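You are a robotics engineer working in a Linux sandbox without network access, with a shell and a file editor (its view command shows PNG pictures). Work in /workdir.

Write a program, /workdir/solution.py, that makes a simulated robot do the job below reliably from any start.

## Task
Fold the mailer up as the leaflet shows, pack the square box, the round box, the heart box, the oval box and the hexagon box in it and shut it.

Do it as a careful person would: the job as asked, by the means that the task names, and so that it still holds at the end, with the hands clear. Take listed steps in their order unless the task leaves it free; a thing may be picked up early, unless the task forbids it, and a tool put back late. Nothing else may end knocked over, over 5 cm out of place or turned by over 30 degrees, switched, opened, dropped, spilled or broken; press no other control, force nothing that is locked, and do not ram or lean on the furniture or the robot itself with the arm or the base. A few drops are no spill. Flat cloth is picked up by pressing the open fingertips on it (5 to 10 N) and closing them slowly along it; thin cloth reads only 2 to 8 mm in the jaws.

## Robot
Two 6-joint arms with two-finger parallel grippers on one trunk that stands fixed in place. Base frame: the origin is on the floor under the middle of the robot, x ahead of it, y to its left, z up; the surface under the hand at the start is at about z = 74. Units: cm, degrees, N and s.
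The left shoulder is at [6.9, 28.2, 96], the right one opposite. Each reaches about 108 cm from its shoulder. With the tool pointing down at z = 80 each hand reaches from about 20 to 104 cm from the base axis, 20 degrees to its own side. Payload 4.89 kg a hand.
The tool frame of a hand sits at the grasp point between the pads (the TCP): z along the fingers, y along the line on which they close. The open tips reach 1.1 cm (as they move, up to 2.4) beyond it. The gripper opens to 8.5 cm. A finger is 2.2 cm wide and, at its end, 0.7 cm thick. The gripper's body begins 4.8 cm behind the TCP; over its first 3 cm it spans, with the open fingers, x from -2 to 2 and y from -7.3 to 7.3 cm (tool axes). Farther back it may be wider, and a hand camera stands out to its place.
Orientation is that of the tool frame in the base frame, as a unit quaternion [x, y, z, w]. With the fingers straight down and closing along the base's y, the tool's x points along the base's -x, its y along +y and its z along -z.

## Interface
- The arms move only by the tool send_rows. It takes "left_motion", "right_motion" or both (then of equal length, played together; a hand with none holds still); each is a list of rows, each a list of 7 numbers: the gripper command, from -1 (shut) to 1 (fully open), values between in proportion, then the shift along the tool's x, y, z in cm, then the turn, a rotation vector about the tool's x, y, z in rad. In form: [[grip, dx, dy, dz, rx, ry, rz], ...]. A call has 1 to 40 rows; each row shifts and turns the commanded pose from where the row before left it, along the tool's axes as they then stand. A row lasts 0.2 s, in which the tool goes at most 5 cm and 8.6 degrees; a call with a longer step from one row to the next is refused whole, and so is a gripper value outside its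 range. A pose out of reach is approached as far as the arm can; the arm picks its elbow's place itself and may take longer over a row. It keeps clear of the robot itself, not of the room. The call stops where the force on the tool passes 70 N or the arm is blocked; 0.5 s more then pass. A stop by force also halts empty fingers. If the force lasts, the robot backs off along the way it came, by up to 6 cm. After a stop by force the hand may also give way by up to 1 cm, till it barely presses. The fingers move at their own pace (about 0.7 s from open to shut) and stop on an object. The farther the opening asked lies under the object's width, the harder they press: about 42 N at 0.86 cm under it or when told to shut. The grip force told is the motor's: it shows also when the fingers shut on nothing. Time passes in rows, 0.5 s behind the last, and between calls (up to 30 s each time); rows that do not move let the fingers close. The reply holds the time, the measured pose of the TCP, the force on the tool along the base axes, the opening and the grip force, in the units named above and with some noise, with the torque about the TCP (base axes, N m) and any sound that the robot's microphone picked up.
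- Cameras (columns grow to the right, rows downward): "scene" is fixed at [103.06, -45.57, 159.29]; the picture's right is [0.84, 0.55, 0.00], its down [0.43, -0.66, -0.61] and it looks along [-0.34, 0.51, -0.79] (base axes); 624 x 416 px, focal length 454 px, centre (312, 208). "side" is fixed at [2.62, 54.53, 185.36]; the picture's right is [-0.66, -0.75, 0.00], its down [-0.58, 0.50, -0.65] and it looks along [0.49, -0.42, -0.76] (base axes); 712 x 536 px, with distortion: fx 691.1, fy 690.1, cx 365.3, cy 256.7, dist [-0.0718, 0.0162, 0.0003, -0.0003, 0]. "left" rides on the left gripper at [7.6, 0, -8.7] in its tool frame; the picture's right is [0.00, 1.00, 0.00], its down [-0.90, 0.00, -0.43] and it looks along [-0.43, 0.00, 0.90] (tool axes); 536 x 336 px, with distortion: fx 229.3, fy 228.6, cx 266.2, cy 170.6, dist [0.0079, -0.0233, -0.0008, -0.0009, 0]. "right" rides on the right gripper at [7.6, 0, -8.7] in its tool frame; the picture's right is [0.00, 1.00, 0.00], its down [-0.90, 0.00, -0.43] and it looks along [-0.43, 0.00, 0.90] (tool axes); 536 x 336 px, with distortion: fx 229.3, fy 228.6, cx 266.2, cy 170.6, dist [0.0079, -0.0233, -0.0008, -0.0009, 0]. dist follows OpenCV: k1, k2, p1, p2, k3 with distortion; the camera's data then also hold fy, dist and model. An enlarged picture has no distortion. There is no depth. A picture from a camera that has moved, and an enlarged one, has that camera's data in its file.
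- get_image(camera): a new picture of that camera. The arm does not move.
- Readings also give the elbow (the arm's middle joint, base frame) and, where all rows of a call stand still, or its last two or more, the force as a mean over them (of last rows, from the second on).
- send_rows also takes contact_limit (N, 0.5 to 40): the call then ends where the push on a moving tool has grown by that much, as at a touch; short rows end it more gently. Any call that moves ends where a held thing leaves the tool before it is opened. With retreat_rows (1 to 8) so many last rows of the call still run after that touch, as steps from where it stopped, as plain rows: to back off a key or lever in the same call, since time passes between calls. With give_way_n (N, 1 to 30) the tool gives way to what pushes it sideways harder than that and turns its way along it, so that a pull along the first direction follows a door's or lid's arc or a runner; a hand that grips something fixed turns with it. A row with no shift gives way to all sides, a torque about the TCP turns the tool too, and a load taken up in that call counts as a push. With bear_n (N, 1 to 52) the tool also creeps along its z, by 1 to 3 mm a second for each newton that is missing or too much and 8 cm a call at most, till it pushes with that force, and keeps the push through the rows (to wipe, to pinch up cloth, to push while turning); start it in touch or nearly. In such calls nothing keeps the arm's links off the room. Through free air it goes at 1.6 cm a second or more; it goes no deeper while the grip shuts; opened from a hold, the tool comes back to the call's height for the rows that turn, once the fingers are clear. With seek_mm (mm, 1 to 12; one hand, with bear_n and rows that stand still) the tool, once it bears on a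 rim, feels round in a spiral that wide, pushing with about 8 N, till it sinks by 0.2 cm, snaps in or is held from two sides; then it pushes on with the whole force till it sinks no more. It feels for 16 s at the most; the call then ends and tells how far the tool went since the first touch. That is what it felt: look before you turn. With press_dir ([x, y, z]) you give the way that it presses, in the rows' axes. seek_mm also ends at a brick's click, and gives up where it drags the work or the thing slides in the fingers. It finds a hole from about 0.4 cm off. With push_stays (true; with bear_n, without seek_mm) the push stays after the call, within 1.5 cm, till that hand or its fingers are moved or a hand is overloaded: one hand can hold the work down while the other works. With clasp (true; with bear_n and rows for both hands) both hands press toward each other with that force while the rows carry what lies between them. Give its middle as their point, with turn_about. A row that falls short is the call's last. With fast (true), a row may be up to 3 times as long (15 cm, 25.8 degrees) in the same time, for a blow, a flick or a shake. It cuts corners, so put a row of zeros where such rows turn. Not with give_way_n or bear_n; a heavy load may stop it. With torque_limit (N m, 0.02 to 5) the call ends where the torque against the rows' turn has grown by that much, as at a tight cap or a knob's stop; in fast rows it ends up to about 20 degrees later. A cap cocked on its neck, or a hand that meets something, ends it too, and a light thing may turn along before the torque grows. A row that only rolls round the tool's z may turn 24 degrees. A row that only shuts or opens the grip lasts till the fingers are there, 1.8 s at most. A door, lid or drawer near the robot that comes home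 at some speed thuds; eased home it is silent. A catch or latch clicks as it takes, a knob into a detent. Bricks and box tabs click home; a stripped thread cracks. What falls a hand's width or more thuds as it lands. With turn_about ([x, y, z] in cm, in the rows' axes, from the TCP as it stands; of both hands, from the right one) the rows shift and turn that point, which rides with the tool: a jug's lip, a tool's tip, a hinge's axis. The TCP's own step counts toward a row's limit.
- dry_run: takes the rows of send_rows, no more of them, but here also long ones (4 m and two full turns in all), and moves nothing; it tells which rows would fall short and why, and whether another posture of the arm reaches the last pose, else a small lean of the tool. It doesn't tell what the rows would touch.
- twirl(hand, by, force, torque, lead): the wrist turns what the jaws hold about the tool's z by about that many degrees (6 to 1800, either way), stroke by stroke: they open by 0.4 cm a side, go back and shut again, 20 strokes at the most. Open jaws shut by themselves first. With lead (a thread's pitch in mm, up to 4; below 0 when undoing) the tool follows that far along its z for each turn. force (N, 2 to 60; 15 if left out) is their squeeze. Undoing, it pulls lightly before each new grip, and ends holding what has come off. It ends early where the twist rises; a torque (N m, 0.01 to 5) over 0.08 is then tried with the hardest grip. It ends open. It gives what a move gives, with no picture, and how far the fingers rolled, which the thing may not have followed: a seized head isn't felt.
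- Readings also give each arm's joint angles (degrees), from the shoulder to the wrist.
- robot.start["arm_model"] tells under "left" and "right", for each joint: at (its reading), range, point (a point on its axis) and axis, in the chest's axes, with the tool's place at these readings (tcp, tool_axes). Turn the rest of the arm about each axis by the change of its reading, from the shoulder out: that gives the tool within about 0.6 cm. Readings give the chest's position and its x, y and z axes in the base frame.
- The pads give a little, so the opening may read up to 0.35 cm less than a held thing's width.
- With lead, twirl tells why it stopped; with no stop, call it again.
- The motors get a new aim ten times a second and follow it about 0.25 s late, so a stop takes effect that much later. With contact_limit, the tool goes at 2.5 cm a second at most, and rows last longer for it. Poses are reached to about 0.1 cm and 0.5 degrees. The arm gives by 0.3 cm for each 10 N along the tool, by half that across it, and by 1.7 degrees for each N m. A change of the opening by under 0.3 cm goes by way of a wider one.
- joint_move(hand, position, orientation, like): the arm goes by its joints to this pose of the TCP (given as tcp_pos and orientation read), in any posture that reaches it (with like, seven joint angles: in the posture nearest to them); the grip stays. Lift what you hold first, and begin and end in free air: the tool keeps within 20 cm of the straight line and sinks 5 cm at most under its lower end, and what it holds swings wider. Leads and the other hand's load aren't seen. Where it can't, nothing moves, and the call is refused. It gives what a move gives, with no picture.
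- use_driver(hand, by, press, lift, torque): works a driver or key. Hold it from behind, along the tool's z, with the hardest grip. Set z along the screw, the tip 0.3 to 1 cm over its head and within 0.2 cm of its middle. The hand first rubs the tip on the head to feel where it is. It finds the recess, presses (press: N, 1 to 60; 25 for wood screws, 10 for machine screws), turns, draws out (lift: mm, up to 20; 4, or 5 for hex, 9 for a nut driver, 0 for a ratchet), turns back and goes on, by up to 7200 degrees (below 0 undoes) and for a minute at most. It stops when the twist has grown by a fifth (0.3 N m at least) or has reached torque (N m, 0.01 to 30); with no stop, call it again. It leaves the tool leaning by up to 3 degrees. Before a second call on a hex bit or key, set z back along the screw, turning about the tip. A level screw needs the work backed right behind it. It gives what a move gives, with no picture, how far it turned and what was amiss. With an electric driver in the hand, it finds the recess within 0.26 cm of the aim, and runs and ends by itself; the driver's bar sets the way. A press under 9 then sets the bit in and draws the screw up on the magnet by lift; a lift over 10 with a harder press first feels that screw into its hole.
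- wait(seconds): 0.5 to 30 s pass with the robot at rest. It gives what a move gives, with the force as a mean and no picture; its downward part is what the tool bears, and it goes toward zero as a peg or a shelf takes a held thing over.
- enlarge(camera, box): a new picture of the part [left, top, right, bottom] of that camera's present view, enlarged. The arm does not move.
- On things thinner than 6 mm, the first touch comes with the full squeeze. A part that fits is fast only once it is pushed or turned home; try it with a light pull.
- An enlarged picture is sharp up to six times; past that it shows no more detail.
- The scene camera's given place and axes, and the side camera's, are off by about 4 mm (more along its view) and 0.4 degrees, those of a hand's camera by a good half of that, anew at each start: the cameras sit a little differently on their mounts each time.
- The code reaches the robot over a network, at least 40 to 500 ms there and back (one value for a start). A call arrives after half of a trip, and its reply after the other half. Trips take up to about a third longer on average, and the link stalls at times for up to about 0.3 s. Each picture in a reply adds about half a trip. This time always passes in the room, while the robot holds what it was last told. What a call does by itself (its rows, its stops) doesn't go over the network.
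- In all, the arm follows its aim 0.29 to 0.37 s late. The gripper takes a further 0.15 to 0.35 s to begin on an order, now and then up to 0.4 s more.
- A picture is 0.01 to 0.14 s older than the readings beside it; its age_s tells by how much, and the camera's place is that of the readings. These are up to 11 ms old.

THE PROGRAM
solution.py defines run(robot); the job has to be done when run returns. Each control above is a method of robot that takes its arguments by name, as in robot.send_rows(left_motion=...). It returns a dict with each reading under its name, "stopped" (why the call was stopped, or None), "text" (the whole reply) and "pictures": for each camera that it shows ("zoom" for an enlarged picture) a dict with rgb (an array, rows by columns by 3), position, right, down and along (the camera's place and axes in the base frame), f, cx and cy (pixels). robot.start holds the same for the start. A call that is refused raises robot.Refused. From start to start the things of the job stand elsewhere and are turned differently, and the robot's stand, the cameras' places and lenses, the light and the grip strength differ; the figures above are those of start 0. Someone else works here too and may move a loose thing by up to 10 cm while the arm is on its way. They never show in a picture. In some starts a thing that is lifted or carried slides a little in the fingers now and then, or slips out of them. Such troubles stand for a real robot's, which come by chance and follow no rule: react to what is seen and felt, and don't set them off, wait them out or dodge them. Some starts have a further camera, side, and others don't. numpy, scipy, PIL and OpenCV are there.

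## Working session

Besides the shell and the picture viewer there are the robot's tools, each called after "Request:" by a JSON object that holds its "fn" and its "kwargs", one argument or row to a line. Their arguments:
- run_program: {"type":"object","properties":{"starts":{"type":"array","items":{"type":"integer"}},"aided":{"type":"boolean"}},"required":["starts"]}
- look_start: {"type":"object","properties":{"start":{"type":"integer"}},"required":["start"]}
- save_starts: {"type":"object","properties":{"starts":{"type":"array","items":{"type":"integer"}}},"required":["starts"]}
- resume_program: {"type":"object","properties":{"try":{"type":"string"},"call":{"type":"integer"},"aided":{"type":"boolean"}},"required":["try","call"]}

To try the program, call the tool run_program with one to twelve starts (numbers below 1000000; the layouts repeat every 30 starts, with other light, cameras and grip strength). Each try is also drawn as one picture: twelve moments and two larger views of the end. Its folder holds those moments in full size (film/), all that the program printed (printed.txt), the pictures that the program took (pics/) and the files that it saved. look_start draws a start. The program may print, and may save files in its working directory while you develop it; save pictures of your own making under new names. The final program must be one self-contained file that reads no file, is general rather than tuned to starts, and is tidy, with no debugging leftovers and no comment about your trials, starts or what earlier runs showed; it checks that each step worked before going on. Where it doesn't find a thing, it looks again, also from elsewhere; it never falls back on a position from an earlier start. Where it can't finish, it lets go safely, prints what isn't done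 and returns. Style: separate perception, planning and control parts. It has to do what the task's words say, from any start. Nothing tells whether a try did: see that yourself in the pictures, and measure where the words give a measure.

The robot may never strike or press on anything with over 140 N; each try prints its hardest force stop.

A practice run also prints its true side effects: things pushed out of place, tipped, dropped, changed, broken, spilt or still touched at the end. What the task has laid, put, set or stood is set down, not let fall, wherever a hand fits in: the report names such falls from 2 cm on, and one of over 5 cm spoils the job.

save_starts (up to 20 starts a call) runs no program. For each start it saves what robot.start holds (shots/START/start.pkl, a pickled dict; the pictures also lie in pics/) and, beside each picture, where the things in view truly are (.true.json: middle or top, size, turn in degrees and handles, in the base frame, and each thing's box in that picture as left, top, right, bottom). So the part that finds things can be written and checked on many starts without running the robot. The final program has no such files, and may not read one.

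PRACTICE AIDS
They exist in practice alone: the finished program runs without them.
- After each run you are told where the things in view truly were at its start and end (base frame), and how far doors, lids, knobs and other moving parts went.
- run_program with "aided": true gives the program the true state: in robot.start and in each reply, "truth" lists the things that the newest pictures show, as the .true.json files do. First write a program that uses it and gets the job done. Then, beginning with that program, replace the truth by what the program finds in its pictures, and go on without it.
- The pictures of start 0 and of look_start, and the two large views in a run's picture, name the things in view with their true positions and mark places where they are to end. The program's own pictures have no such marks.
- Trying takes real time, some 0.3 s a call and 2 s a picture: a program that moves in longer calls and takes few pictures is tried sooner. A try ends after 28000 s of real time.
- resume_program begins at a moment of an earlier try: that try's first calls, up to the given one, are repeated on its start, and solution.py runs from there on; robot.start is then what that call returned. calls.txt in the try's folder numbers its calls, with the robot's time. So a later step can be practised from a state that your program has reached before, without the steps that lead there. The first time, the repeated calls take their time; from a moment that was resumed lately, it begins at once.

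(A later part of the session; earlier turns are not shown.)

```bash
cd /workdir && cat src/e_job.py
```

```text
# =============================================================================
# The job
# =============================================================================

ENDS = {'near': -1, 'far': 1}
SIDES = [end + ' side' for end in ENDS]
EARS = [f'{end} {row} ear' for row in ('front', 'back') for end in ENDS]
WINGS = [end + ' wing' for end in ENDS]
COVER = ['back wall', 'lid']
TOWARD_ROBOT = -X

# After a hitch, the hinges that a step moves are measured anew.
Step = namedtuple('Step', 'title action hinges')


class Job:
    """The steps of the job, and what is known so far of the things on the table."""

    def __init__(self, robot):
        self.arms = Arms(robot)
        self.hands = {name: Hand(self.arms, name) for name in HANDS}
        self.table = None
        self.frame = None       # of the mailer
        self.angles = {}        # of its creases; 0 if not named
        self.boxes = {}         # x, y and turn of each box
        self.packed = []
        self.upset = set()      # boxes that are lost or may have fallen over
        self.attempt = 0        # at the present step

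    @property
    def lid_hand(self):
        return self.hands['right' if self.frame.mirrored else 'left']

    @property
    def front_hand(self):
        return self.hands['left' if self.frame.mirrored else 'right']

    @property
    def headroom(self):
        """The height at which fingertips pass over the mailer."""
        return 21 if self.angles.get('back wall', 0) > 15 else 9

    def nearer_hand(self, place):
        return self.hands[min(HANDS, key=lambda hand: np.linalg.norm(place - arm_base(hand)))]

    def tool(self, *args, **kwargs):
        return Tool(self.frame, *args, **kwargs)

    def rest_pose(self, hand):
        return Pose(vec(62, 42 * SIDE[hand.name], TABLE + 26), tool_axes(TOWARD_ROBOT), OPEN)

    def withdraw(self, *hands):
        travel_together({hand: self.rest_pose(hand) for hand in hands or self.hands.values()}, height=20)

    # ---- looking ------------------------------------------------------------

    def view_from(self, hand, place, camera=TOWARD_ROBOT):
        hand.travel(within_reach(hand.name, Pose(vec(*place), tool_axes(camera), OPEN)), rest=1)
        return hand.look()

    def overviews(self):
        """Views of the whole table, a few at a time, from ever other places."""
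        for x, y, z in ((70, 28, 40), (80, 38, 32), (60, 18, 45)):
            views = []
            for hand in self.hands.values():
                self.withdraw(*(other for other in self.hands.values() if other is not hand))
                views += [self.view_from(hand, (x, across * SIDE[hand.name], TABLE + z)) for across in (y, y - 24)]
            yield views

    def note_boxes(self, views, least=0.6):
        for name in BOXES:
            score, box = max((find_box(view, name, self.table) for view in views), key=lambda found: found[0])
            known = self.boxes.get(name)
            if score > least and (known is None or np.linalg.norm(box[:2] - known[:2]) > 1.5):
                self.boxes[name] = box

    def survey(self):
        views = []
        for more in self.overviews():
            views += more
            self.table = TableMap(views)
            self.frame = self.table.find_blank()
            if self.frame is not None:
                self.note_boxes(views, 0.45)
                if len(self.boxes) == len(BOXES):
                    break
        if self.frame is None:
            raise Failure('the mailer is not to be seen')
        self.upset = set(BOXES) - set(self.boxes)
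        self.frame = fit_mailer(views, self.frame, {})[0]
        self.table.mark_leaflet(self.frame)
        for hand in self.hands.values():
            hand.table = self.table
        self.calibrate()

    def calibrate(self):
        """Learn how the hand cameras sit from views of the flat blank from several sides."""
        middle, views = self.frame.world(BLANK_MIDDLE), []
        for hand in reversed(self.hands.values()):
            side = SIDE[hand.name]
            for camera, offset in (((-1, 0), (1, 0, 24)), ((0, side), (-2, 6 * side, 22)),
                                   ((-1, side), (-2, 12 * side, 18))):
                views.append(self.view_from(hand, middle + offset, camera))
            self.withdraw(hand)
        self.frame, _, share = fit_mailer(views, self.frame, {}, calibrate=True)
        if share < 0.7:
            for hand in self.hands.values():
                hand.camera.mount[:] = 0
            raise Hitch('the mailer is not where it was')

    def look_pose(self, hand, shy=0):
        """From here a hand sees the mailer; with `shy`, from farther out, beside the other hand.

        Each new attempt at a step looks from another place, so that a glare does not mislead it again.
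        """
        y, camera = (-5 - shy, -Y) if hand is self.front_hand else (21 + shy / 2, Y)
        return within_reach(hand.name, self.tool(camera).at((-3 * (self.attempt % 3), y, 19), OPEN))

    def fit(self, views, hinges=(), guess=None):
        """Update the mailer's frame and these hinges; False if it isn't where it is thought to be."""
        guess = guess or self.frame
        frame, angles, share = fit_mailer(views, guess, self.angles)
        if hinges:
            frame = frame if share > 0.35 else guess
            for name in hinges:
                angles = rough_angles(views, frame, angles, name)
            frame, angles, share = fit_mailer(views, frame, angles, hinges)
        if share < 0.5:
            return False
        self.frame, self.angles = frame, angles
        return True

    def inspect(self, hinges=()):
        """Look at the mailer with both hands, and search for it if it has gone."""
        searches = self.overviews()
        while True:
            hands = self.front_hand, self.lid_hand
            travel_together({hand: self.look_pose(hand) for hand in hands}, self.headroom)
            views = [hand.look() for hand in hands]
            if self.fit(views, hinges) or self.fit(views, hinges, rough_frame(views, self.frame, self.angles)):
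                self.note_boxes(views)
                return
            views = next(searches, None)
            if views is None:
                raise Failure('the mailer is not to be seen')
            self.withdraw()
            self.fit(views, hinges, rough_frame(views, self.frame, self.angles))
            self.note_boxes(views)

    def clamp(self, holder, spot, force, lean=25, toward=None):
        """Hold the mailer down with one hand and make sure with the other that it lies as thought."""
        looker = self.lid_hand if holder is self.front_hand else self.front_hand
        looker.travel(self.look_pose(looker, shy=7))
        toward = toward or (0, 1 if holder is self.lid_hand else -1)
        holder.press(self.tool(toward, lean), spot, force)
        before, view = self.frame, looker.look()
        if not self.fit([view]) or np.any(np.abs(self.frame.pose - before.pose) > (1, 1, 4)):
            raise Hitch('the mailer has moved')
        self.note_boxes([view])
        if self.boxes_near(self.mailer_area(), 5):
            raise Hitch('a box is in the way')

    # ---- making room --------------------------------------------------------

    def mailer_area(self):
        return self.table.paint(panel_polygons(self.frame, self.angles))

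    def boxes_near(self, area, distance):
        room = self.table.distance(area)
        return [name for name, box in self.boxes.items()
                if name not in self.packed and self.table.read(room, box) < distance]

    def settle(self):
        """Have the mailer lie at the work place, with no box close to it."""
        for _ in range(8):
            goal = work_place(self.table, self.frame)
            miss = goal.pose - self.frame.pose
            in_place = np.all(np.abs(miss) < ((2.5, 3, 8) if self.packed else (1.2, 2, 4)))
            swept = swept_area(self.table, self.frame, self.frame if in_place else goal)
            final = self.table.paint(panel_polygons(self.frame if in_place else goal, self.angles))
            crowd = set() if in_place else set(self.boxes_near(swept, 4.7))
            if self.angles.get('flap', 0) < 60:
                crowd.update(self.boxes_near(final, 5.8))
            if in_place and not crowd:
                return
            for name in sorted(crowd):
                self.move_box(name, swept)
            if not crowd:
                flat = max(self.angles.get(name, 0) for name in SIDES) < 60
                (self.slide_blank if flat else self.slide_tray)(goal)
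                self.frame = goal
            self.inspect()
        raise Failure('the mailer does not get to the work place')

    def slide_blank(self, goal):
        """Slide the flat blank over the table, caged between two fingertips."""
        hands = self.front_hand, self.lid_hand
        diagonal = min((-1, 1), key=lambda diagonal: max(
            posture(hand.name, pose).stretch for hand, pose in zip(hands, cage(self.frame, diagonal))))

        def move(frames, z, gap, **options):
            ways = zip(*(cage(frame, diagonal, z, gap) for frame in frames))
            return self.arms.move({hand.name: way for hand, way in zip(hands, ways)}, **options)

        travel_together(dict(zip(hands, cage(self.frame, diagonal, 5, 0.7))))
        if move([self.frame], 0.8, 0.7, step=0.5, touch=7):
            raise Blocked('something is in the way of the fingers')
        move([self.frame], -0.3, 0.7, step=0.4, rest=1)
        move([self.frame], -0.3, -0.1, step=0.3)
        move(map(goal.at, np.linspace(self.frame.pose, goal.pose, 12)), -0.3, -0.1, step=0.7, swing=2)
        move([goal], -0.1, 0.6, step=0.3)
        move([goal], 8, 0.6)

    def slide_tray(self, goal):
        """Slide the mailer by a side that stands."""
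        hand, across = self.front_hand, -1 if self.angles['near side'] > 60 else 1

        def pinch(frame, z, opening=None):
            return Tool(frame, -Y).at((across * (FLOOR_X + 0.15), 0, z), opening)

        self.clear_way(hand)
        hand.travel(pinch(self.frame, 6, 1.9), self.headroom)
        hand.lower(pinch(self.frame, 3.1))
        hand.jaws(SHUT)
        hand.move(*[pinch(goal.at(pose), 3.1) for pose in np.linspace(self.frame.pose, goal.pose, 6)],
                  step=0.6, swing=2)
        hand.jaws(1.5)
        hand.move(pinch(goal, 9))

    # ---- folding ------------------------------------------------------------

    def raise_sides(self):
        hand = self.front_hand
        self.clamp(self.lid_hand, (0, 5.5), 40)
        for name, outward in zip(SIDES, (-X, X)):
            if self.angles.get(name, 0) < 70:
                hinge = FLOOR_X * outward
                if self.angles.get(name, 0) < 15:
                    pry(hand, self.tool(TOWARD_ROBOT, 8, -Y, lead=-outward), hinge + 2 * Y, outward, 4.1, 14, 42)
                else:
                    hand.travel(self.tool(TOWARD_ROBOT, lead=-outward).at(hinge + 4.8 * outward + 0.5 * Z, SHUT))
                fold(hand, self.tool(TOWARD_ROBOT, 30, -Y, lead=-outward), hinge, outward, 4.1, 155, 8)
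                self.angles[name] = 88
                self.angles.update({name.replace('side', row + ' ear'): -20 for row in ('front', 'back')})
        self.inspect(SIDES + EARS)
        if min(self.angles[name] for name in SIDES) < 70:
            raise Hitch('a side does not stand')

    def fold_ear(self, hand, across, along):
        """Swing the ear at one corner round its upright crease."""
        tool, hinge = self.tool(along * Y, 15), vec(9.65 * across, 6.85 * along, 1.9)

        def at(angle, offset=0):
            length = vec(-across * sind(angle), along * cosd(angle), 0)
            normal = vec(across * cosd(angle), along * sind(angle), 0)
            contact = np.r_[-np.clip(3 * tool.direction(normal)[:2], -1, 1) * (FINGER, 0.85), TIP]
            return tool.at(hinge + 3.7 * length + 0.15 * normal + offset, SHUT, contact)

        hand.travel(at(-55, 4 * Z))
        hand.lower(at(-55))
        hand.move(*map(at, np.linspace(-50, 140, 20)), step=1, rest=20)
        hand.move(*map(at, np.linspace(140, 65, 5)), at(65, 7 * Z), step=1.5)

    def fold_ears(self):
        for row, along, hand, holder, spot, force in (
                ('front', -1, self.front_hand, self.lid_hand, (0, 3), 25),
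                ('back', 1, self.lid_hand, self.front_hand, (0, -3), 25)):
            names = {f'{end} {row} ear': across for end, across in ENDS.items()}
            if min(self.angles.get(name, 0) for name in names) < 55:
                self.clamp(holder, spot, force)
            for name, across in names.items():
                if self.angles.get(name, 0) < 55:
                    self.fold_ear(hand, across, along)
                    self.angles[name] = 80
        self.inspect(SIDES + EARS)
        if min(self.angles[name] for name in EARS) < 55:
            raise Hitch('an ear is not folded in')

    def crease_inner_wall(self):
        """Break the double crease while the front wall still lies flat, so that it rolls over later."""
        hand = self.front_hand
        self.clamp(self.lid_hand, (0, -8.3), 40, lean=35)
        pry(hand, self.tool(-Y, 2, lead=Y), ROLL_Y * Y, -Y, 4.3, 16, 48)

        def at(r, z, lean):
            return self.tool(-Y, lean, lead=Y).at((0, ROLL_Y - r, z))

        hand.move(at(4.2, 0.15, 3), at(3.8, 0.3, 8), at(3, 0.9, 20), at(2, 1.8, 25), at(0.7, 2.9, 25),
                  step=0.5, rest=10)
        hand.move(at(2.2, 2.2, 20), at(5, 2, 0), at(5, 9, 0), step=1.5)
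        self.angles.update(FRONT_CREASED)

    def straighten_sides(self):
        hand = self.front_hand
        for outward in (-X, X):
            tool = self.tool(TOWARD_ROBOT, 30, -Y, lead=-outward)
            outside, inside = (tool.at(reach * outward + (0, -1, 2.8), SHUT) for reach in (11, 9))
            hand.travel(outside)
            hand.move(inside, step=0.5, rest=4)
            hand.move(outside)

    def raise_front_wall(self):
        hand = self.front_hand

        def at(r, z, lean):
            return self.tool(-Y, lean, lead=Y).at((0, -FLOOR_Y - r, z), SHUT)

        def round_foot(angle, r):
            return at(r * cosd(angle), r * sind(angle), 25)

        def round_top(angle):
            return at(0.15 * cosd(angle) - 3.1 * sind(angle), 4.25 + 3.1 * cosd(angle) + 0.15 * sind(angle),
                      25 - angle / 6)

        hand.travel(at(9.45, 1, 0))
        hand.move(at(7.2, 1.1, 25), round_foot(20, 7), round_foot(35, 6.9), step=0.5)
        hand.move(*[round_foot(angle, 6.9) for angle in (45, 60, 75)], round_foot(89, 7), step=0.7, rest=2)
        hand.move(*map(round_top, (15, 30, 45, 60, 70)), step=0.7, rest=15)
        hand.move(round_top(30), round_foot(75, 7.3), round_foot(55, 9), round_foot(50, 14), step=1.5)
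        self.angles.update(FRONT_RAISED)

    def roll_front_wall(self):
        """Come down astride the wall and pinch it, which brings its tabs over their slots."""
< truncated lines 326-449 >
...ps(name, body, holds, obstacles)[:12]:
                goal = parking_pose(grasp, self.table, keep_clear, others, obstacles)
                if goal is not None:
                    return grasp, goal, False
        raise Blocked(f'no grasp of the {name} is within reach')

    def plan_move(self, name, keep_clear):
        """A grasp, the pose at which to let go and whether that is in the mailer.

        A box that cannot go straight into its cell is parked first, as is one that is only in the way.
        """
        box, obstacles = self.boxes[name], self.obstacles(name)
        body = standing(name, box)
        if keep_clear is None:
            for grasp in ranked_grasps(name, body, standing_holds(name, box, (0, -10, 10, -20, 20)), obstacles):
                goal = cell_pose(grasp, name, self.frame, obstacles)
                if goal is not None:
                    return grasp, goal, True
        skews = (0, -20, 20, -40, 40) if BOXES[name].period > 1 else (0,)
        return self.plan_parking(name, body, [standing_holds(name, box, (0, -12, 12, -24, 24)),
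                                              standing_holds(name, box, (-50, -42, -30, 0, 30, 42, 50), skews)],
                                 keep_clear)

    def approach(self, name, keep_clear):
        """Hover over a box until it is seen just where the grasp expects it; returns the plan."""
        for _ in range(4):
            if name in self.upset:
                body = self.examine(name)
                if stands(name, body):
                    return self.plan_move(name, keep_clear)
                return self.plan_parking(name, body, [righting_holds(name, body)], keep_clear)
            expected, least = self.boxes[name], 0.7
            hand = self.hover(self.plan_move(name, keep_clear)[0], OPEN)
            score, box = find_box(hand.look(), name, self.table)
            if score < least:
                score, box = find_box(self.view_from(hand, (*expected[:2], TABLE + 24)), name, self.table)
                least = 0.8
            if score > 0.5:
                self.boxes[name] = box
            else:
                self.search_box(name)
            if score > least and np.linalg.norm(box[:2] - expected[:2]) < 2:
                return self.plan_move(name, keep_clear)
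            if score < 0.8:
                self.upset.add(name)
        raise Hitch(f'the {name} is not seen clearly')

    def hover(self, grasp, opening):
        hand = self.hands[grasp.hand]
        self.clear_way(hand)
        pose = backed(grasp.pose, HOVER)._replace(opening=opening)
        hand.travel(pose, height=9 if np.linalg.norm(pose.place - hand.aim.place) > 3 else 0, rest=1)
        return hand

    def clear_way(self, hand):
        other, = (other for other in self.hands.values() if other is not hand)
        if np.linalg.norm(other.aim.place - self.rest_pose(other).place) > 1:
            self.withdraw(other)

    def move_box(self, name, keep_clear=None):
        """Take a box to its cell, or else to a free spot; True if it went to its cell."""
        try:
            grasp, goal, packing = self.approach(name, keep_clear)
            was_upright = name not in self.upset
            self.upset.add(name)
            hand = self.pick(name, grasp)
        except Blocked:
            if self.angles.get('front wall', 0) < 80 or name not in self.boxes_near(self.mailer_area(), 0.5):
                raise
            self.draw_out(name)
            return False
        self.carry(hand, raised(goal, 5.4))
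        if packing and mismatch(hand.look(), self.frame, self.angles, self.table) > 0.03:
            self.carry(hand, within_reach(hand.name, Pose(self.frame.world((0, 0, 17)), goal.axes)))
            goal = self.fit([hand.look()]) and cell_pose(grasp, name, self.frame, self.obstacles(name))
            if not goal:
                raise Hitch('the mailer has moved')
            self.carry(hand, raised(goal, 5.4))
        self.set_down(hand, goal)
        if was_upright:
            self.upset.remove(name)
        shift = goal.axes @ grasp.pose.axes.T
        place = goal.place + shift @ (grasp.foot - grasp.pose.place)
        self.boxes[name] = vec(*place[:2], self.boxes[name][2] + heading(shift[:, 0]))
        return packing

    def draw_out(self, name):
        """Draw a box out of a corner of the mailer with the fingertips on its top."""
        self.upset.add(name)
        self.withdraw()
        place = self.frame.local([*self.boxes[name][:2], TABLE])
        spot, shift = way_out(self.frame, place, self.obstacles(name))
        side = Y if spot[1] < 0 else -Y
        holder, hand = (self.front_hand, self.lid_hand) if spot[1] < 0 else (self.lid_hand, self.front_hand)
        holder.press(self.tool(-side, 25), spot[:2], 35, spot[2])
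        hand.travel(self.tool(side).at(place + 7 * Z, SHUT))
        hand.trim()
        if hand.move(raised(hand.aim, -5), step=0.3, touch=4):
            hand.move(raised(hand.aim, -0.15), rest=2)
            hand.move(Pose(hand.aim.place + self.frame.axes @ shift), step=0.3)
        self.inspect()

    def pick(self, name, grasp):
        hand = self.hover(grasp, grasp.pose.opening)
        hand.move(backed(grasp.pose, 4))
        hand.lower(grasp.pose)
        if not hand.grip(grasp.span, grasp.hold.width - 0.8):
            raise Hitch(f'the {name} is not in the jaws')
        self.arms.carrying = grasp
        if name in self.boxes_near(self.mailer_area(), 3.5):
            self.carry(hand, raised(grasp.pose, 5.4))
            if mismatch(hand.look(), self.frame, self.angles, self.table) > 0.12:
                raise Hitch('the mailer has come up with the box')
        return hand

    def carry(self, hand, goal):
        start = raised(hand.aim, max(0, goal.place[2] - hand.aim.place[2]))
        hand.move(start, step=1.5)
        hand.move(*route(hand.name, start, goal._replace(opening=None), 0, self.table), step=3, rest=1)
        if not hand.holding:
            raise Hitch('the box has slipped out of the fingers')

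    def set_down(self, hand, goal):
        hand.move(raised(goal, -0.4)._replace(opening=None), step=0.3, touch=4)
        if hand.pose.place[2] > goal.place[2] + 1.4:
            raise Hitch('the box does not go all the way down')
        hand.jaws(hand.pose.opening + 0.7)
        self.arms.carrying = None
        hand.move(raised(hand.aim, 7), step=1.5)

    def stands_in_cell(self, name):
        if name in self.upset:
            self.examine(name)
        offset = self.frame.local([*self.boxes[name][:2], 0])[:2] - CELLS[name][:2]
        return name not in self.upset and np.linalg.norm(offset) < 1

    def pack(self, names):
        """Bring those of the boxes to their cells that are not there yet, and see that all stand well."""
        for name in names:
            if name not in self.packed:
                if not any(self.move_box(name) for _ in range(6)):
                    raise Failure(f'the {name} cannot be brought to its place')
                self.packed.append(name)
        hand = min(self.hands.values(), key=lambda hand: np.linalg.norm(hand.aim.place - self.frame.origin))
        view = self.view_from(hand, self.frame.world((3, 2, 22)))
        if not self.fit([view]):
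            raise Hitch('the mailer has moved')
        for name in names:
            score, box = find_box(view, name, self.table, CARD)
            if score > 0.5:
                self.boxes[name] = box
            if score < 0.5 or not self.stands_in_cell(name):
                self.upset.add(name)
        self.packed = [name for name in names if self.stands_in_cell(name)]
        if self.packed != names:
            raise Hitch('a box does not stand in its place')

    # ---- shutting -----------------------------------------------------------

    def raise_back_wall(self):
        """Lift the lid by its near wing until the back wall stands, and let the crease set."""
        if self.angles.get('back wall', 0) > 30:
            return
        hand = self.lid_hand
        self.clamp(self.front_hand, FREE_CELL, 40, lean=30, toward=(0.4, -1))

        def pinch(wall, lid, back=0, up=0):
            y = FLOOR_Y + WALL * cosd(wall) + 3.63 * cosd(lid) - 2.25 * sind(lid)
            z = CARD / 2 + WALL * sind(wall) + 3.63 * sind(lid) + 2.25 * cosd(lid)
            x, _, along = (self.frame.axes @ turn(X, lid - 43) @ turn(Y, 5) @ tool_axes(-Y)).T
            place = self.frame.world((-8.5, y + back, z + up)) - (TIP - 1) * along
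            return Pose(place, np.c_[x, np.cross(along, x), along])

        now = self.angles.get('back wall', 0)
        hand.travel(pinch(now, now, 3.1, 7.6)._replace(opening=2.5))
        hand.move(pinch(now, now, 1.7, 4.1))
        hand.lower(pinch(now, now))
        hand.jaws(SHUT)
        if not 0.1 < hand.pose.opening < 0.7:
            raise Hitch('the wing is not in the jaws')
        self.angles['back wall'] = 44
        hand.move(*[pinch(*angles) for angles in np.linspace((now, now), (96, 60), 13)[1:]],
                  step=0.5, swing=4, rest=40)
        hand.move(*[pinch(angle, 58) for angle in (80, 65, 50)], step=1, rest=2)
        hand.jaws(2.5)
        hand.pause(0.5)
        self.arms.resync(hand.name)
        self.front_hand.travel(self.look_pose(self.front_hand, shy=7))
        hand.move(*[Pose(hand.aim.place + self.frame.axes @ offset) for offset in ((0, -2.5, 4), (-6, 0, 14))])
        hand.travel(self.tool(TOWARD_ROBOT).at((-14, 18, 26), SHUT), height=20)
        self.inspect(COVER)
        if self.angles['back wall'] <= 30:
            raise Hitch('the back wall does not stay up')
        # The pull on the lid eases the front wall's tabs in their slots; press them home again.
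        self.front_hand.press(self.tool(-Y, -15), (0, -5.8), 28, WALL + 0.1)

    def guide_flap(self, y):
        """Set a fingertip on the front wall, its edge at y.  It holds the mailer and leads the flap."""
        guide, tool = self.front_hand, self.tool(-Y, 12, lead=Y)
        guide.move(tool.at((0, y, 5)), step=0.4, rest=1)
        guide.move(tool.at((0, y, 4.1)), step=0.5, rest=2)

    def behind_lid(self, angle, r=9.5, foot=WALL, gap=0.15):
        """The pose that pushes the lid to an angle with the table, about a crease `foot` above the floor."""
        point = (0, FLOOR_Y + r * cosd(angle) + gap * sind(angle),
                 CARD / 2 + foot + r * sind(angle) - gap * cosd(angle))
        return self.tool(Y, 35, lead=-Y).at(point, SHUT)

    def push_lid(self, *angles):
        hand = self.lid_hand
        for angle in angles:
            hand.move(self.behind_lid(angle), step=0.7, rest=2)
            if hand.force[2] > 20:
                hand.move(*map(self.behind_lid, np.linspace(angle, 115, 8)), self.behind_lid(75, 18), step=1)
                raise Hitch('the lid jams')

    def tuck_flap(self):
        """Push the lid over and lead its flap in behind the front wall."""
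        guide, hand = self.front_hand, self.lid_hand
        guide_tool = self.tool(-Y, 12, lead=Y)
        guide.travel(guide_tool.at((0, -6.8, 5.6), SHUT))
        guide.trim()
        self.guide_flap(-6.8)
        hand.travel(self.behind_lid(48, 29.5, 0), height=20)
        hand.move(self.behind_lid(25, 17, 0), rest=2)
        hand.move(*[self.behind_lid(angle, r, 0)
                    for angle, r in ((36, 16.6), (50, 15.6), (65, 13.6), (78, 13.6), (90, 13.6))],
                  *map(self.behind_lid, range(98, 151, 8)), step=1, rest=2)
        self.push_lid(153, 157)
        guide.move(guide_tool.at((0, -6.8, 5)), step=0.5)
        self.guide_flap(-5.8)
        self.push_lid(162, 165, 167)
        guide.move(guide_tool.at((0, -6.2, 4.9)), guide_tool.at((0, -7.5, 5)), guide_tool.at((0, -14, 10)), step=1.5)

    def shut_lid(self):
        """Tuck the flap in, unless it is in, and press on the lid until the creases have set."""
        hand = self.lid_hand
        if sum(self.angles[name] for name in COVER) < 164:
            self.tuck_flap()
        else:
            hand.travel(self.behind_lid(158))
        self.push_lid(171, 174, 177)
        hand.move(self.behind_lid(180, gap=-0.2), step=0.4, rest=2)
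        for _ in range(2):
            self.arms.robot.wait(seconds=30)
        hand.move(self.behind_lid(175), self.behind_lid(165), step=0.3, rest=2)
        hand.move(self.behind_lid(75, 18), step=2)
        self.angles.update({'back wall': 88, 'lid': 90, 'flap': 88})
        self.inspect(COVER)
        if sum(self.angles[name] for name in COVER) < 173:
            raise Hitch('the lid does not stay shut')

    # ---- the whole ----------------------------------------------------------

    def steps(self):
        yield Step('find the things', self.survey, None)
        yield Step('raise the sides', self.raise_sides, SIDES + EARS)
        yield Step('fold the ears in', self.fold_ears, SIDES + EARS)
        yield Step('fold the front wall over', self.fold_front, ['front wall'])
        yield Step('fold the wings and the flap', self.fold_tuck, WINGS + ['flap'])
        for count, name in enumerate(BOXES, 1):
            yield Step(f'pack the {name}', partial(self.pack, list(BOXES)[:count]), [])
        yield Step('raise the back wall', self.raise_back_wall, COVER)
        yield Step('shut the lid', self.shut_lid, COVER)

    def let_go(self):
        """Put down what is held, and lift both hands out of the work."""
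        grasp = self.arms.carrying
        if grasp is not None:
            hand = self.hands[grasp.hand]
            hand.pause(0.5)
            with suppress(Hitch):
                if hand.holding:
                    self.carry(hand, raised(grasp.pose, 5.4))
                    self.set_down(hand, grasp.pose)
            self.arms.carrying = None
        for hand in sorted(self.hands.values(), key=lambda hand: hand.force[2]):
            with suppress(Hitch):
                if 0.1 < hand.pose.opening < 6:
                    hand.jaws(hand.pose.opening + 1.5)
                hand.move(raised(hand.aim, max(0, TABLE + 13 - hand.aim.place[2])), step=1.5, rest=2)
            self.arms.resync(hand.name)

    def persist(self, step, tries=5):
        for self.attempt in range(tries):
            try:
                if self.attempt:
                    self.let_go()
                if step.hinges is not None:
                    if self.attempt:
                        self.inspect(step.hinges)
                    self.settle()
                return step.action()
            except Hitch as hitch:
                print(f'{step.title}: {hitch}')
        raise Failure(f'no success in {tries} tries')


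def run(robot):
    job = Job(robot)
    steps = list(job.steps())
    try:
        while steps:
            job.persist(steps[0])
            steps.pop(0)
    except (Failure, robot.Refused) as failure:
        print(f'Stopped: {failure}.  Not done: {", ".join(step.title for step in steps)}.')
        job.let_go()
    with suppress(Hitch):
        job.withdraw()
```

```bash
cd /workdir && grep -n "====\| l[0-9]* p=" runs/075_start27/log.txt | cut -c1-130 | tail -90; cat dev/shim.py | head -90
```

```text
136:[105] 310 l10 p=[-0.3  -7.88  3.62] e=[-0.3  -0.05 -0.27] F=[-0.4 -0.1 -0.2] o=0.0/27
137:[106] 312 l5 p=[-0.29 -7.78  2.8 ] e=[-0.29  0.05  0.71] F=[-5.22  1.34 17.5 ] o=0.0/23
138:[107] 314 l3 p=[-0.29 -7.77  2.78] e=[-0.19  0.03  1.37] F=[-6.64  3.53 30.7 ] o=0.0/23
139:[108] 315 l3 p=[-0.3  -7.75  2.78] e=[-0.07 -0.02  1.65] F=[-4.94  3.55 36.  ] o=0.0/23
140:[109] 317 l3 p=[-0.31 -7.75  2.77] e=[ 0.02 -0.09  1.77] F=[-1.49 -0.92 37.  ] o=0.0/23
155:[122] 349 l8 p=[-0.2   3.64  8.34] e=[-0.2   0.13 -0.29] F=[0. 0. 0.] o=0.0/26
156:[123] 352 l10 p=[-0.3   3.42  3.56] e=[-0.3  -0.09 -0.37] F=[-0.51  0.49  0.6 ] o=0.0/27
157:[124] 354 l5 p=[-0.17  3.44  2.88] e=[-0.17 -0.07  0.55] F=[-5.63  2.23 16.7 ] o=0.0/23
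158:[125] 356 l3 p=[-0.17  3.44  2.86] e=[-0.05 -0.12  0.93] F=[-4.6  -0.26 27.2 ] o=0.0/23
159:[126] 358 l3 p=[-0.18  3.45  2.86] e=[ 0.03 -0.1   1.02] F=[-2.12  1.77 28.8 ] o=0.0/23
177:[144] 415 l5 p=[-0.07  3.45  2.84] e=[ 0.14 -0.1   1.  ] F=[-4.2  -0.25 23.4 ] o=0.0/23
182:[148] 424 l10 p=[ 6.11 -5.95  8.22] e=[ 0.11 -0.07 -0.03] F=[-0.9   0.19 -0.3 ] o=0.0/27
183:[149] 426 l6 p=[ 6.05 -5.98  6.9 ] e=[ 0.05 -0.1   0.42] F=[-1.5  -0.12  7.5 ] o=0.0/23
184:[150] 428 l5 p=[ 6.07 -5.89  6.78] e=[ 0.07 -0.01  1.73] F=[-8.1 -0.1 32.1] o=0.0/23
185:[151] 429 l3 p=[ 6.08 -5.9   6.74] e=[ 0.08 -0.02  2.11] F=[-10.74   3.47  37.6 ] o=0.0/23 heard: click, click
186:[152] 431 l3 p=[ 6.1  -5.91  6.72] e=[ 0.1  -0.03  2.27] F=[-11.04   3.67  41.3 ] o=0.0/23
188:[154] 437 l4 p=[ 6.12 -5.92  6.56] e=[ 0.12 -0.04  2.78] F=[-12.99   7.74  52.5 ] o=0.0/23
190:[156] 443 l7 p=[ 5.92 -2.28 11.95] e=[-0.08 -0.1  -0.3 ] F=[-0.29 -0.5   0.2 ] o=0.0/27
193:[159] 450 l15 p=[ 0.24 20.8  21.27] e=[ 0.24 -0.2  -0.12] F=[-0.2 -0.1  0.3] o=8.52/0
198:==== 4 fold the wings and the flap (call 161)
199:[162] 456 l4 p=[ 0.26 24.41 21.33] e=[ 0.26 -0.09 -0.06] F=[-0.31  0.7  -0.3 ] o=8.52/0
208:[170] 475 l14 p=[-13.62  17.35   7.27] e=[ 0.18  0.26 -0.2 ] F=[-0.2 -0.3  0. ] o=0.0/26
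209:[171] 478 l8 p=[-13.79  17.13   3.28] e=[ 0.01  0.04 -0.19] F=[0.29 0.9  0.8 ] o=0.0/26
210:[172] 480 l5 p=[-13.79  17.07   2.2 ] e=[ 0.01 -0.02 -0.07] F=[-0.41  0.39 -0.4 ] o=0.0/26
211:[173] 482 l5 p=[-13.03  17.2    2.14] e=[-0.23  0.11 -0.13] F=[-8.41  0.88  2.2 ] o=0.0/23
212:[174] 483 l3 p=[-13.01  17.19   2.13] e=[-0.41  0.1  -0.14] F=[-15.06   4.08   1.9 ] o=0.0/24
213:[175] 486 l9 p=[-12.07  17.14   4.47] e=[-0.44  0.05  0.09] F=[-12.84   2.51   5.5 ] o=0.0/23
214:[176] 488 l3 p=[-13.63  17.17   3.44] e=[-0.03  0.08 -0.03] F=[0.1 0.3 1. ] o=0.0/26
215:[177] 489 l2 p=[-13.65  17.22   2.59] e=[-0.05  0.13 -0.08] F=[-0.8   0.29  0.7 ] o=0.0/26
216:[178] 495 l26 p=[-7.36 20.11  3.73] e=[-0.02  0.06  0.06] F=[-0.79 -0.81  4.1 ] o=0.0/27
217:[179] 504 l40 p=[-7.14 20.07  3.21] e=[0.01 0.08 0.09] F=[-1.21  0.98  3.2 ] o=0.0/26
218:[180] 506 l2 p=[-7.14 20.07  3.21] e=[0.01 0.08 0.09] F=[-0.71  0.99  3.7 ] o=0.0/27
219:[181] 509 l8 p=[-12.04  20.15   7.75] e=[0.04 0.1  0.01] F=[ 0.11 -0.8   0.3 ] o=0.0/27
220:[182] 512 l10 p=[13.9  17.11  7.21] e=[ 0.1   0.02 -0.26] F=[0.7  0.31 0.2 ] o=0.0/27
221:[183] 514 l8 p=[13.92 16.99  3.2 ] e=[ 0.12 -0.1  -0.27] F=[ 0.01 -0.5   0.1 ] o=0.0/27
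222:[184] 516 l5 p=[13.85 17.14  2.43] e=[0.05 0.05 0.16] F=[-3.    0.06  7.5 ] o=0.0/27
223:[185] 518 l5 p=[13.11 17.15  2.41] e=[0.31 0.06 0.14] F=[ 7.13 -1.69  6.3 ] o=0.0/23
224:[186] 520 l3 p=[13.08 17.16  2.43] e=[0.52 0.07 0.08] F=[13.04 -2.51  4.3 ] o=0.0/23
225:[187] 523 l9 p=[12.07 17.19  4.8 ] e=[0.48 0.1  0.34] F=[14.71 -0.38  6.8 ] o=0.0/23
226:[188] 525 l3 p=[13.54 17.06  3.18] e=[-0.06 -0.03 -0.29] F=[0.38 1.21 0.  ] o=0.0/26
227:[189] 526 l2 p=[13.53 17.11  2.51] e=[-0.07  0.02 -0.16] F=[-0.51  0.69 -0.2 ] o=0.0/26
228:[190] 532 l25 p=[ 7.6  20.08  3.84] e=[ 0.13  0.03 -0.06] F=[3.58 1.55 1.7 ] o=0.0/27
229:[191] 541 l40 p=[ 7.19 19.98  3.44] e=[ 0.08 -0.03 -0.05] F=[2.58 1.54 2.5 ] o=0.0/26
230:[192] 542 l2 p=[ 7.16 19.97  3.39] e=[ 0.05 -0.04 -0.1 ] F=[1.89 0.53 1.8 ] o=0.0/27
231:[193] 545 l8 p=[12.15 20.06  7.44] e=[ 0.07  0.02 -0.3 ] F=[ 0.01 -1.    0.6 ] o=0.0/27
232:[194] 549 l15 p=[-0.02 29.66  6.92] e=[-0.02 -0.11 -0.43] F=[ 0.69  0.81 -0.4 ] o=0.0/27
233:[195] 552 l8 p=[ 0.07 29.74  3.27] e=[ 0.07 -0.03 -0.08] F=[-0.21  0.4   0.4 ] o=0.0/26
234:[196] 554 l5 p=[ 0.07 29.78  2.41] e=[0.07 0.01 0.26] F=[-3.89 -0.56  8.4 ] o=0.0/26
235:[197] 556 l5 p=[ 0.22 29.08  2.41] e=[0.22 0.32 0.26] F=[0.73 4.51 8.5 ] o=0.0/26
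236:[198] 558 l4 p=[ 0.17 28.91  2.4 ] e=[0.17 0.55 0.1 ] F=[3.06 9.35 4.7 ] o=0.0/24
237:[199] 560 l3 p=[ 0.17 28.89  2.4 ] e=[0.17 0.8  0.08] F=[ 2.75 16.94  5.1 ] o=0.0/23
238:[200] 562 l9 p=[ 0.18 27.79  4.71] e=[0.18 0.77 0.18] F=[-3.99 19.64 12.  ] o=0.0/24
239:[201] 564 l3 p=[ 0.   29.58  3.12] e=[ 0.    0.01 -0.23] F=[-0.3  0.3  0.5] o=0.0/27
240:[202] 565 l2 p=[ 0.03 29.59  2.41] e=[ 0.03  0.02 -0.14] F=[-2.9  -0.24  2.9 ] o=0.0/26
241:[203] 570 l17 p=[ 0.13 24.64  4.7 ] e=[ 0.13  0.11 -0.04] F=[0.15 3.2  3.2 ] o=0.0/23
242:[204] 576 l23 p=[ 0.02 24.09  4.38] e=[ 0.15  0.12 -0.12] F=[2.15 3.53 1.  ] o=0.0/24
243:[205] 578 l8 p=[ 0.11 28.13  7.34] e=[ 0.11  0.04 -0.29] F=[ 0.71 -0.49  0.1 ] o=0.0/26
244:[206] 582 l11 p=[ 0.03 21.28 21.24] e=[ 0.03  0.28 -0.15] F=[ 0.1  0.1 -0.3] o=8.51/0
249:==== 5 raise the back wall (call 208)
250:[209] 589 l4 p=[ 0.01 24.57 21.33] e=[ 0.01  0.07 -0.06] F=[0.6  0.21 0.1 ] o=8.51/0
259:[217] 611 l25 p=[-8.27 18.9  10.79] e=[ 0.11 -0.04 -0.22] F=[-0.71  0.49 -0.3 ] o=2.49/0
260:[218] 612 l1 p=[-8.19 17.54  7.35] e=[ 0.19 -0.   -0.16] F=[ 0.11 -0.4   0.9 ] o=2.49/0
261:[219] 615 l9 p=[-8.32 16.01  3.09] e=[ 0.06  0.17 -0.32] F=[-0.3   0.19 -0.7 ] o=2.49/0
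262:[220] 617 l1 p=[-8.41 16.1   3.04] e=[-0.03  0.25 -0.37] F=[-2.33  1.86  0.4 ] o=0.41/30
263:[221] 626 l40 p=[-8.42  6.27  9.85] e=[-0.04  0.09  0.01] F=[-6.32  6.99  5.6 ] o=0.44/29
265:[222] 634 l36 p=[-8.39  6.23  9.85] e=[-0.01  0.05  0.01] F=[-5.7  5.6  5.3] o=0.44/30
266:[223] 637 l8 p=[-8.34  9.37  8.86] e=[ 0.03 -0.09 -0.05] F=[-4.83  1.82  4.9 ] o=0.44/29
267:[224] 639 l1 p=[-8.35  9.44  8.83] e=[ 0.03 -0.02 -0.08] F=[-0.09 -0.7   0.  ] o=2.47/0
268:[225] 641 l3 p=[-8.36  9.44  8.84] e=[ 0.02 -0.02 -0.07] F=[ 0.7  -0.19 -0.2 ] o=2.47/0
270:[227] 647 l5 p=[-13.7    9.51  22.91] e=[0.66 0.07 0.07] F=[-0.51  0.39  0.3 ] o=2.47/0
271:[228] 651 l14 p=[-13.03  18.13  28.52] e=[0.97 0.13 0.13] F=[-0.29 -0.31  0.1 ] o=0.0/27
272:[229] 655 l15 p=[ 0.85 20.67 21.05] e=[ 0.85 -0.33 -0.34] F=[-0.3  -0.01  0.3 ] o=8.54/0
283:==== 6 shut the lid (call 237)
289:[243] 681 l8 p=[ 1.04 28.82 23.08] e=[ 1.04 -0.46 -0.22] F=[-0.2  0.   0.3] o=0.0/27
290:[244] 683 l6 p=[ 0.29 24.65  8.14] e=[ 0.29 -0.25 -0.39] F=[ 0.1 -0.4 -0.9] o=0.0/27
291:[245] 692 l37 p=[-0.1   1.44 10.66] e=[-0.1  -0.19 -0.37] F=[-0.28  1.6   0.7 ] o=0.0/27
292:[246] 694 l4 p=[-0.14  0.92  9.78] e=[-0.14 -0.11 -0.26] F=[1.23 2.89 2.6 ] o=0.0/23
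293:[247] 695 l3 p=[-0.21  0.66  9.18] e=[-0.21 -0.08 -0.27] F=[1.43 2.48 3.2 ] o=0.0/24
297:[251] 702 l4 p=[-0.13  0.29  8.43] e=[-0.13 -0.14 -0.25] F=[-0.28  1.6   2.5 ] o=0.0/23
298:[252] 704 l3 p=[-0.16  0.15  8.08] e=[-0.16 -0.14 -0.12] F=[-0.26  3.9   5.6 ] o=0.0/23
299:[253] 706 l3 p=[-0.14  0.09  7.95] e=[-0.14 -0.11  0.07] F=[-1.34  5.41  9.5 ] o=0.0/23
300:[254] 708 l0 p=[-0.16 -0.09  7.51] e=[-0.16 -0.29 -0.37] F=[0.11 1.3  1.2 ] o=0.0/27
302:[255] 710 l3 p=[-0.24 -0.23  6.92] e=[-0.24 -0.29 -0.31] F=[ 0.31  0.6  -0.2 ] o=0.0/27
303:[256] 711 l3 p=[-0.23 -0.22  6.58] e=[-0.23 -0.21 -0.16] F=[-0.1 -0.4  3.5] o=0.0/23
304:[257] 713 l3 p=[-0.22 -0.26  6.55] e=[-0.22 -0.2   0.31] F=[-3.19  0.53 12.1 ] o=0.0/23
305:[258] 715 l5 p=[-0.18 -0.26  6.49] e=[-0.18 -0.18  1.09] F=[-8.04  5.69 29.6 ] o=0.0/23
306:[261] 780 l12 p=[-0.3   0.15  7.81] e=[-0.3  -0.13 -0.39] F=[ 1.21  0.99 -0.4 ] o=0.0/27
307:[262] 784 l11 p=[ 0.74 14.05 22.61] e=[ 0.74 -0.18 -0.33] F=[ 0.3  0.3 -0.5] o=0.0/26
308:[263] 786 l9 p=[ 1.02 20.75 20.98] e=[ 1.02 -0.25 -0.41] F=[-0.  -0.1  0.6] o=8.53/0
313:[266] 795 l15 p=[-4.44 50.81 25.94] e=[ 1.77 -0.18 -0.06] F=[ 0.7 -0.3 -0.2] o=8.53/0


# ---------------- dev shim ----------------
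import pickle, base64, zlib, time, traceback, builtins, copy
np.set_printoptions(precision=2, suppress=True, linewidth=220)
class DEV: n=0; truth=None; log=None; job=None; rows=[]; looks=[]; stage=''; t=0
def log(*a): builtins.print(*a, file=DEV.log, flush=True)
def say(*a): builtins.print(*a); log(*a)
def print(*a): say(f'  !! [{DEV.n}]', *a)
def short(n): return ''.join(w[0] for w in n.split()[1:])
def tstate(T):
    j=DEV.job; out=' '.join(sorted(short(t['name'])+'='+str(round(t['now'])) for t in T if 'now' in t))
    for t in T:
        if t['name']=='mailer' and j.frame is not None:
            out+=f" dM={np.array(t['centre'][:2])-j.frame.pose[:2]} {(t['yaw']-j.frame.pose[2]+90)%180-90:.1f}"
    return out
class Spy:
    def __init__(s,r): s.r=r; s.start=r.start; s.Refused=r.Refused
    def __getattr__(s,k):
        def f(**kw):
            DEV.n+=1; r=getattr(s.r,k)(**kw); DEV.t=r.get('t',DEV.t)
            if r.get('truth'): DEV.truth=r['truth']
            if k=='get_image':
                DEV.pic=r['pictures'][kw['camera']]
            if k=='send_rows':
                j=DEV.job; fr=j.frame or Frame(0,0,0)
                msg=[l[:240] for l in r['text'].split('\n') if not l.startswith(('left_','right_','t:','chest','stops so far','left joints allow','right joints allow'))]
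                for h in HANDS:
                    if h+'_motion' in kw or (VERBOSE>1 and np.linalg.norm(r[h+'_wrist_force'])>3) or np.linalg.norm(vec(*r[h+'_tcp_pos'])-DEV.last.get(h,0))>.25:
                        p=DEV.last[h]=vec(*r[h+'_tcp_pos']); log(f"[{DEV.n}] {r['t']:.0f} {h[0]}{len(kw.get(h+'_motion',[]))} p={fr.local(p)} e={(p-j.arms.aims[h].place)@fr.axes} F={vec(*r[h+'_wrist_force'])@fr.axes} o={r[h+'_opening']}/{r[h+'_gripper_force']:.0f}",*msg)
                if msg and not all(('held thing' in m or 'click' in m or 'contact_limit' in m or 'touch' in m or 'as was asked' in m) for m in msg): builtins.print(f'  [{DEV.n}]',*msg)
                if DEV.watch: watch()
                DEV.rows.append((DEV.n,DEV.stage,DEV.buf)); DEV.buf=[]
            return r
        return f
DEV.buf=[]; DEV.last={}; DEV.watch=None
def watch():
    r=DEV.job.arms.robot.r; T={}
    for cam in ('scene','side','left','right'):
        if cam not in DEV.cams: continue
        T.update({t['name']:t for t in r.get_image(camera=cam).get('truth') or []}); DEV.n+=1
        got={short(k):t for k,t in T.items() if 'now' in t}
        if all(w in got for w in DEV.watch): break
    m=T.get('mailer'); fr=DEV.job.frame
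    log('        W',' '.join(f"{w}={got[w]['now']:.0f}" for w in DEV.watch if w in got),*([fr.local(m['centre']),round((m['yaw']-fr.pose[2]+90)%180-90,1)] if m else []))
def zoom(p,half=8,cam='scene'):
    c=DEV.cams[cam]; q=(DEV.job.frame.world(p)-c['position'])@np.array([c['right'],c['down'],c['along']]).T; u,v,h=q[0]/q[2]*c['f']+c['cx'],q[1]/q[2]*c['f']+c['cy'],half/q[2]*c['f']
    DEV.job.arms.robot.enlarge(camera=cam,box=[int(u-h),int(v-h*.7),int(u+h),int(v+h*.7)])
_row=Arms._row
def row(s,h,p): DEV.buf.append((h,tuple(p))); return _row(s,h,p)
Arms._row=row
_look=Hand.look
def look(s):
    v=_look(s); j=DEV.job; p=dict(DEV.pic); p['rgb']=cv2.imencode('.png',np.asarray(p['rgb']))[1].tobytes(); v.n=DEV.n
    DEV.looks.append(dict(n=DEV.n,stage=DEV.stage,hand=s.name,pic=p,open=s.pose.opening>8.2,truth=DEV.truth,mount=s.camera.mount.copy(),gain=s.camera.gain,
        frame=None if j.frame is None else (j.frame.pose.copy(),j.frame.mirrored),angles=dict(j.angles)))
    v.truth=DEV.truth or []
    return v
Hand.look=look
_fm=fit_mailer
def fit_mailer(views,frame,angles,free=(),**kw):
    f,a,q=_fm(views,frame,angles,free,**kw); j=DEV.job; old=j.frame; j.frame=f
    T=list({t['name']:t for v in views for t in v.truth}.values())
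    log(f'   FIT {[v.n for v in views]} q={q:.2f} {f.pose} d={f.pose-frame.pose}',{k:round(float(a[k])) for k in free},'|',tstate(T)); j.frame=old
    return f,a,q
_mm=mismatch
def mismatch(*a):
    r=_mm(*a); log(f'   MISMATCH {r:.3f}'); return r
_fb=find_box
def find_box(view,name,*a):
    r=_fb(view,name,*a); t={t['name']:t for t in view.truth}.get(name)
    if r[1] is not None and r[0]>.4: log(f'   BOX {view.n} {name} {r[0]:.2f} {r[1]}',*([r[1][:2]-t['centre'][:2],round((r[1][2]-t['yaw'])%BOXES[name].period),t['tilt']] if t else []))
    return r
_fy=find_body
def find_body(views,name,*a):
    r=_fy(views,name,*a); t={t['name']:t for v in views for t in v.truth}.get(name)
    if r[1] is not None: log(f'   BODY {[v.n for v in views]} {name} {r[0]:.2f} {DEV.job.frame.local(r[1].middle)} top={r[1].axes[:,2]}',*([r[1].middle-t['centre'],t['tilt']] if t else []))
    return r
def save(name):
    j=DEV.job; r,rd=j.arms.robot,j.arms.reading; j.arms.robot=j.arms.reading=None
    def plain(o):
        if isinstance(o,(Pose,Grasp)): return ('#'+type(o).__name__,[plain(x) for x in o])
        if isinstance(o,Frame): return ('#Frame',[*o.pose,o.mirrored])
        return o
    st=dict(n=DEV.n,aims={h:plain(a) for h,a in j.arms.aims.items()},cams={h:(x.camera.gain,x.camera.mount) for h,x in j.hands.items()},
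        job={k:plain(v) for k,v in j.__dict__.items() if k not in('arms','hands','table')},
        table=None if j.table is None else dict(top=j.table.top,edge=j.table.edge,leaflet=j.table.leaflet_distance==0))
    j.arms.robot,j.arms.reading=r,rd
    pickle.dump(st,open(f'ck_{name}.pkl','wb'))
def load(j,st):
```

```bash
cd /workdir && sed -n 322,452p src/e_job.py
```

```text
        self.angles.update(FRONT_RAISED)

    def roll_front_wall(self):
        """Come down astride the wall and pinch it, which brings its tabs over their slots."""
        hand = self.front_hand

        def astride(y, z, lean, gap, toward=-Y):
            tool = self.tool(TOWARD_ROBOT, lean, toward)
            return tool.at((-5.5, y, z), None, vec(0, -tool.direction(Y)[1].round() * gap / 2, tip_length(gap)))

        hand.travel(astride(-16, 9, 45, 3.4)._replace(opening=3.4))
        hand.move(astride(-14, 4.2, 45, 3.4))
        hand.move(*[astride(y, z, lean, 3.4) for y, z, lean in (
            (-10, 4.2, 45), (-7.5, 3.7, 45), (-7.4, 3.4, 30), (-7.35, 3, 15), (-7.35, 2.3, 0))],
            step=0.4, swing=2.5, rest=2)
        self.angles.update(FRONT_SPRUNG)
        hand.move(astride(-7.7, 2.3, 0, 3.4))
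        hand.jaws(2.5)
        hand.move(astride(-7.35, 1.2, 15, 2.5, TOWARD_ROBOT), step=0.4, swing=3, rest=2)
        hand.move(astride(-7.35, 1.1, 15, 1.6, TOWARD_ROBOT))
        hand.jaws(SHUT)
        for z in (1.2, 1.6, 2.0):       # tabs that dig into the floor come free as the pinch rises
            hand.move(astride(-7.35, z, 15, 0.95, TOWARD_ROBOT), step=0.2, rest=5)
            if 0.6 < hand.pose.opening < 1.15:
                return
        raise Hitch('the front wall is not rolled over')

    def lock_front_wall(self):
        """Press on the rolled wall and ease the pinch, so that the tabs click home."""
        pincher, presser = self.front_hand, self.lid_hand
        on_top = partial(self.tool(Y, 20).at, opening=SHUT, contact=TIP * Z)
        presser.travel(on_top((6, -6.7, 6)), rest=2)
        for force, opening in ((42, 0.7), (55, 1.1)):
            for _ in range(4):
                if presser.force[2] < force - 4 and presser.aim.place[2] > TABLE + 3.6:
                    presser.move(raised(presser.aim, (presser.force[2] - force) / 24), step=0.5, rest=2)
            pincher.move(Pose(opening=opening), rest=10)
        presser.move(on_top((6, -6.7, 6)), on_top((6, -3, 10)), step=1.5)
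        pincher.jaws(5)
        pincher.move(raised(pincher.aim, 9))

    def fold_front(self):
        if self.angles.get('front wall', 0) < 20 and self.angles.get('inner wall', 0) < 10:
            self.crease_inner_wall()
            self.lid_hand.press(self.tool(Y, 25), (0, 3.5), 30)
        else:
            self.clamp(self.lid_hand, (0, 3.5), 30)
        if self.angles['front wall'] < 80:
            self.straighten_sides()
        if self.angles['front wall'] < 20:
            self.arms.clicks = 0
            self.raise_front_wall()
        self.roll_front_wall()
        self.lock_front_wall()
        self.angles.update({name: 90 for name in SIDES + [end + ' front ear' for end in ENDS]})
        self.inspect(['front wall'])
        if self.arms.clicks < 2 or self.angles['front wall'] < 80:
            raise Hitch('the tabs have not clicked home')

    def fold_tuck(self):
        """Fold the wings and the flap.  The flap is left a little short: its spring holds the lid shut."""
        hand = self.lid_hand
        self.clamp(self.front_hand, (0, 14), 40, lean=30)
        for name, outward, angle in zip(WINGS, (-X, X), (170, 164)):
            if self.angles.get(name, 0) < 85:
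                hinge = LID_X * outward + 17.5 * Y
                if self.angles.get(name, 0) < 15:
                    pry(hand, self.tool(TOWARD_ROBOT, 8, Y, lead=-outward), hinge, outward, TUCK, 14, 45)
                else:
                    hand.travel(self.tool(TOWARD_ROBOT, lead=-outward).at(hinge + 4 * outward + 0.5 * Z, SHUT))
                fold(hand, self.tool(TOWARD_ROBOT, 30, Y, lead=-outward), hinge + 2 * Y, outward, TUCK, angle, 8)
                self.angles[name] = 95
        if self.angles.get('flap', 0) < 60:
            if self.angles.get('flap', 0) < 15:
                pry(hand, self.tool(Y, 2, lead=-Y), FLAP_Y * Y, Y, TUCK, 17, 48)
            else:
                hand.travel(self.tool(Y, 2, lead=-Y).at((0, FLAP_Y + 4, 0.5), SHUT))
            fold(hand, self.tool(Y, 3, lead=-Y), FLAP_Y * Y, Y, TUCK, 131, 4)
            self.angles['flap'] = 76
        self.inspect(WINGS + ['flap'])
        if min(self.angles[name] for name in WINGS + ['flap']) < 60:
            raise Hitch('the wings and the flap do not stand')

    # ---- packing ------------------------------------------------------------

    def obstacles(self, name):
        others = {other: box for other, box in self.boxes.items() if other != name}
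        return Obstacles(self.table, self.frame, self.angles, others)

    def search_box(self, name):
        self.boxes.pop(name, None)
        for views in self.overviews():
            self.note_boxes(views, 0.45)
            if name in self.boxes:
                self.withdraw()
                return
        raise Failure(f'the {name} is not to be seen')

    def examine(self, name):
        """Look at a box from all sides, to see how it lies."""
        for _ in range(3):
            if name not in self.boxes:
                self.search_box(name)
            place = vec(*self.boxes[name][:2], TABLE + self.headroom + 2)
            hand = self.nearer_hand(place)
            self.clear_way(hand)
            views = []
            for pose in poses_around(hand.name, place, self.obstacles(name)):
                hand.travel(pose, rest=1)
                views.append(hand.look())
            score, body = find_body(views, name, self.table)
            if score < 0.5:
                del self.boxes[name]
                continue
            self.boxes[name] = vec(*body.middle[:2], heading(body.axes[:, 0]))
            if np.linalg.norm((body.middle - place)[:2]) < 4:
                if stands(name, body):
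                    self.upset.discard(name)
                return body
        raise Hitch(f'the {name} is not seen clearly')

    def plan_parking(self, name, body, choices, keep_clear):
        obstacles = self.obstacles(name)
        if keep_clear is None:
            keep_clear = self.mailer_area()
        others = {other: box for other, box in self.boxes.items() if other != name}
        for holds in choices:
            for grasp in ranked_grasps(name, body, holds, obstacles)[:12]:
                goal = parking_pose(grasp, self.table, keep_clear, others, obstacles)
                if goal is not None:
                    return grasp, goal, False
```

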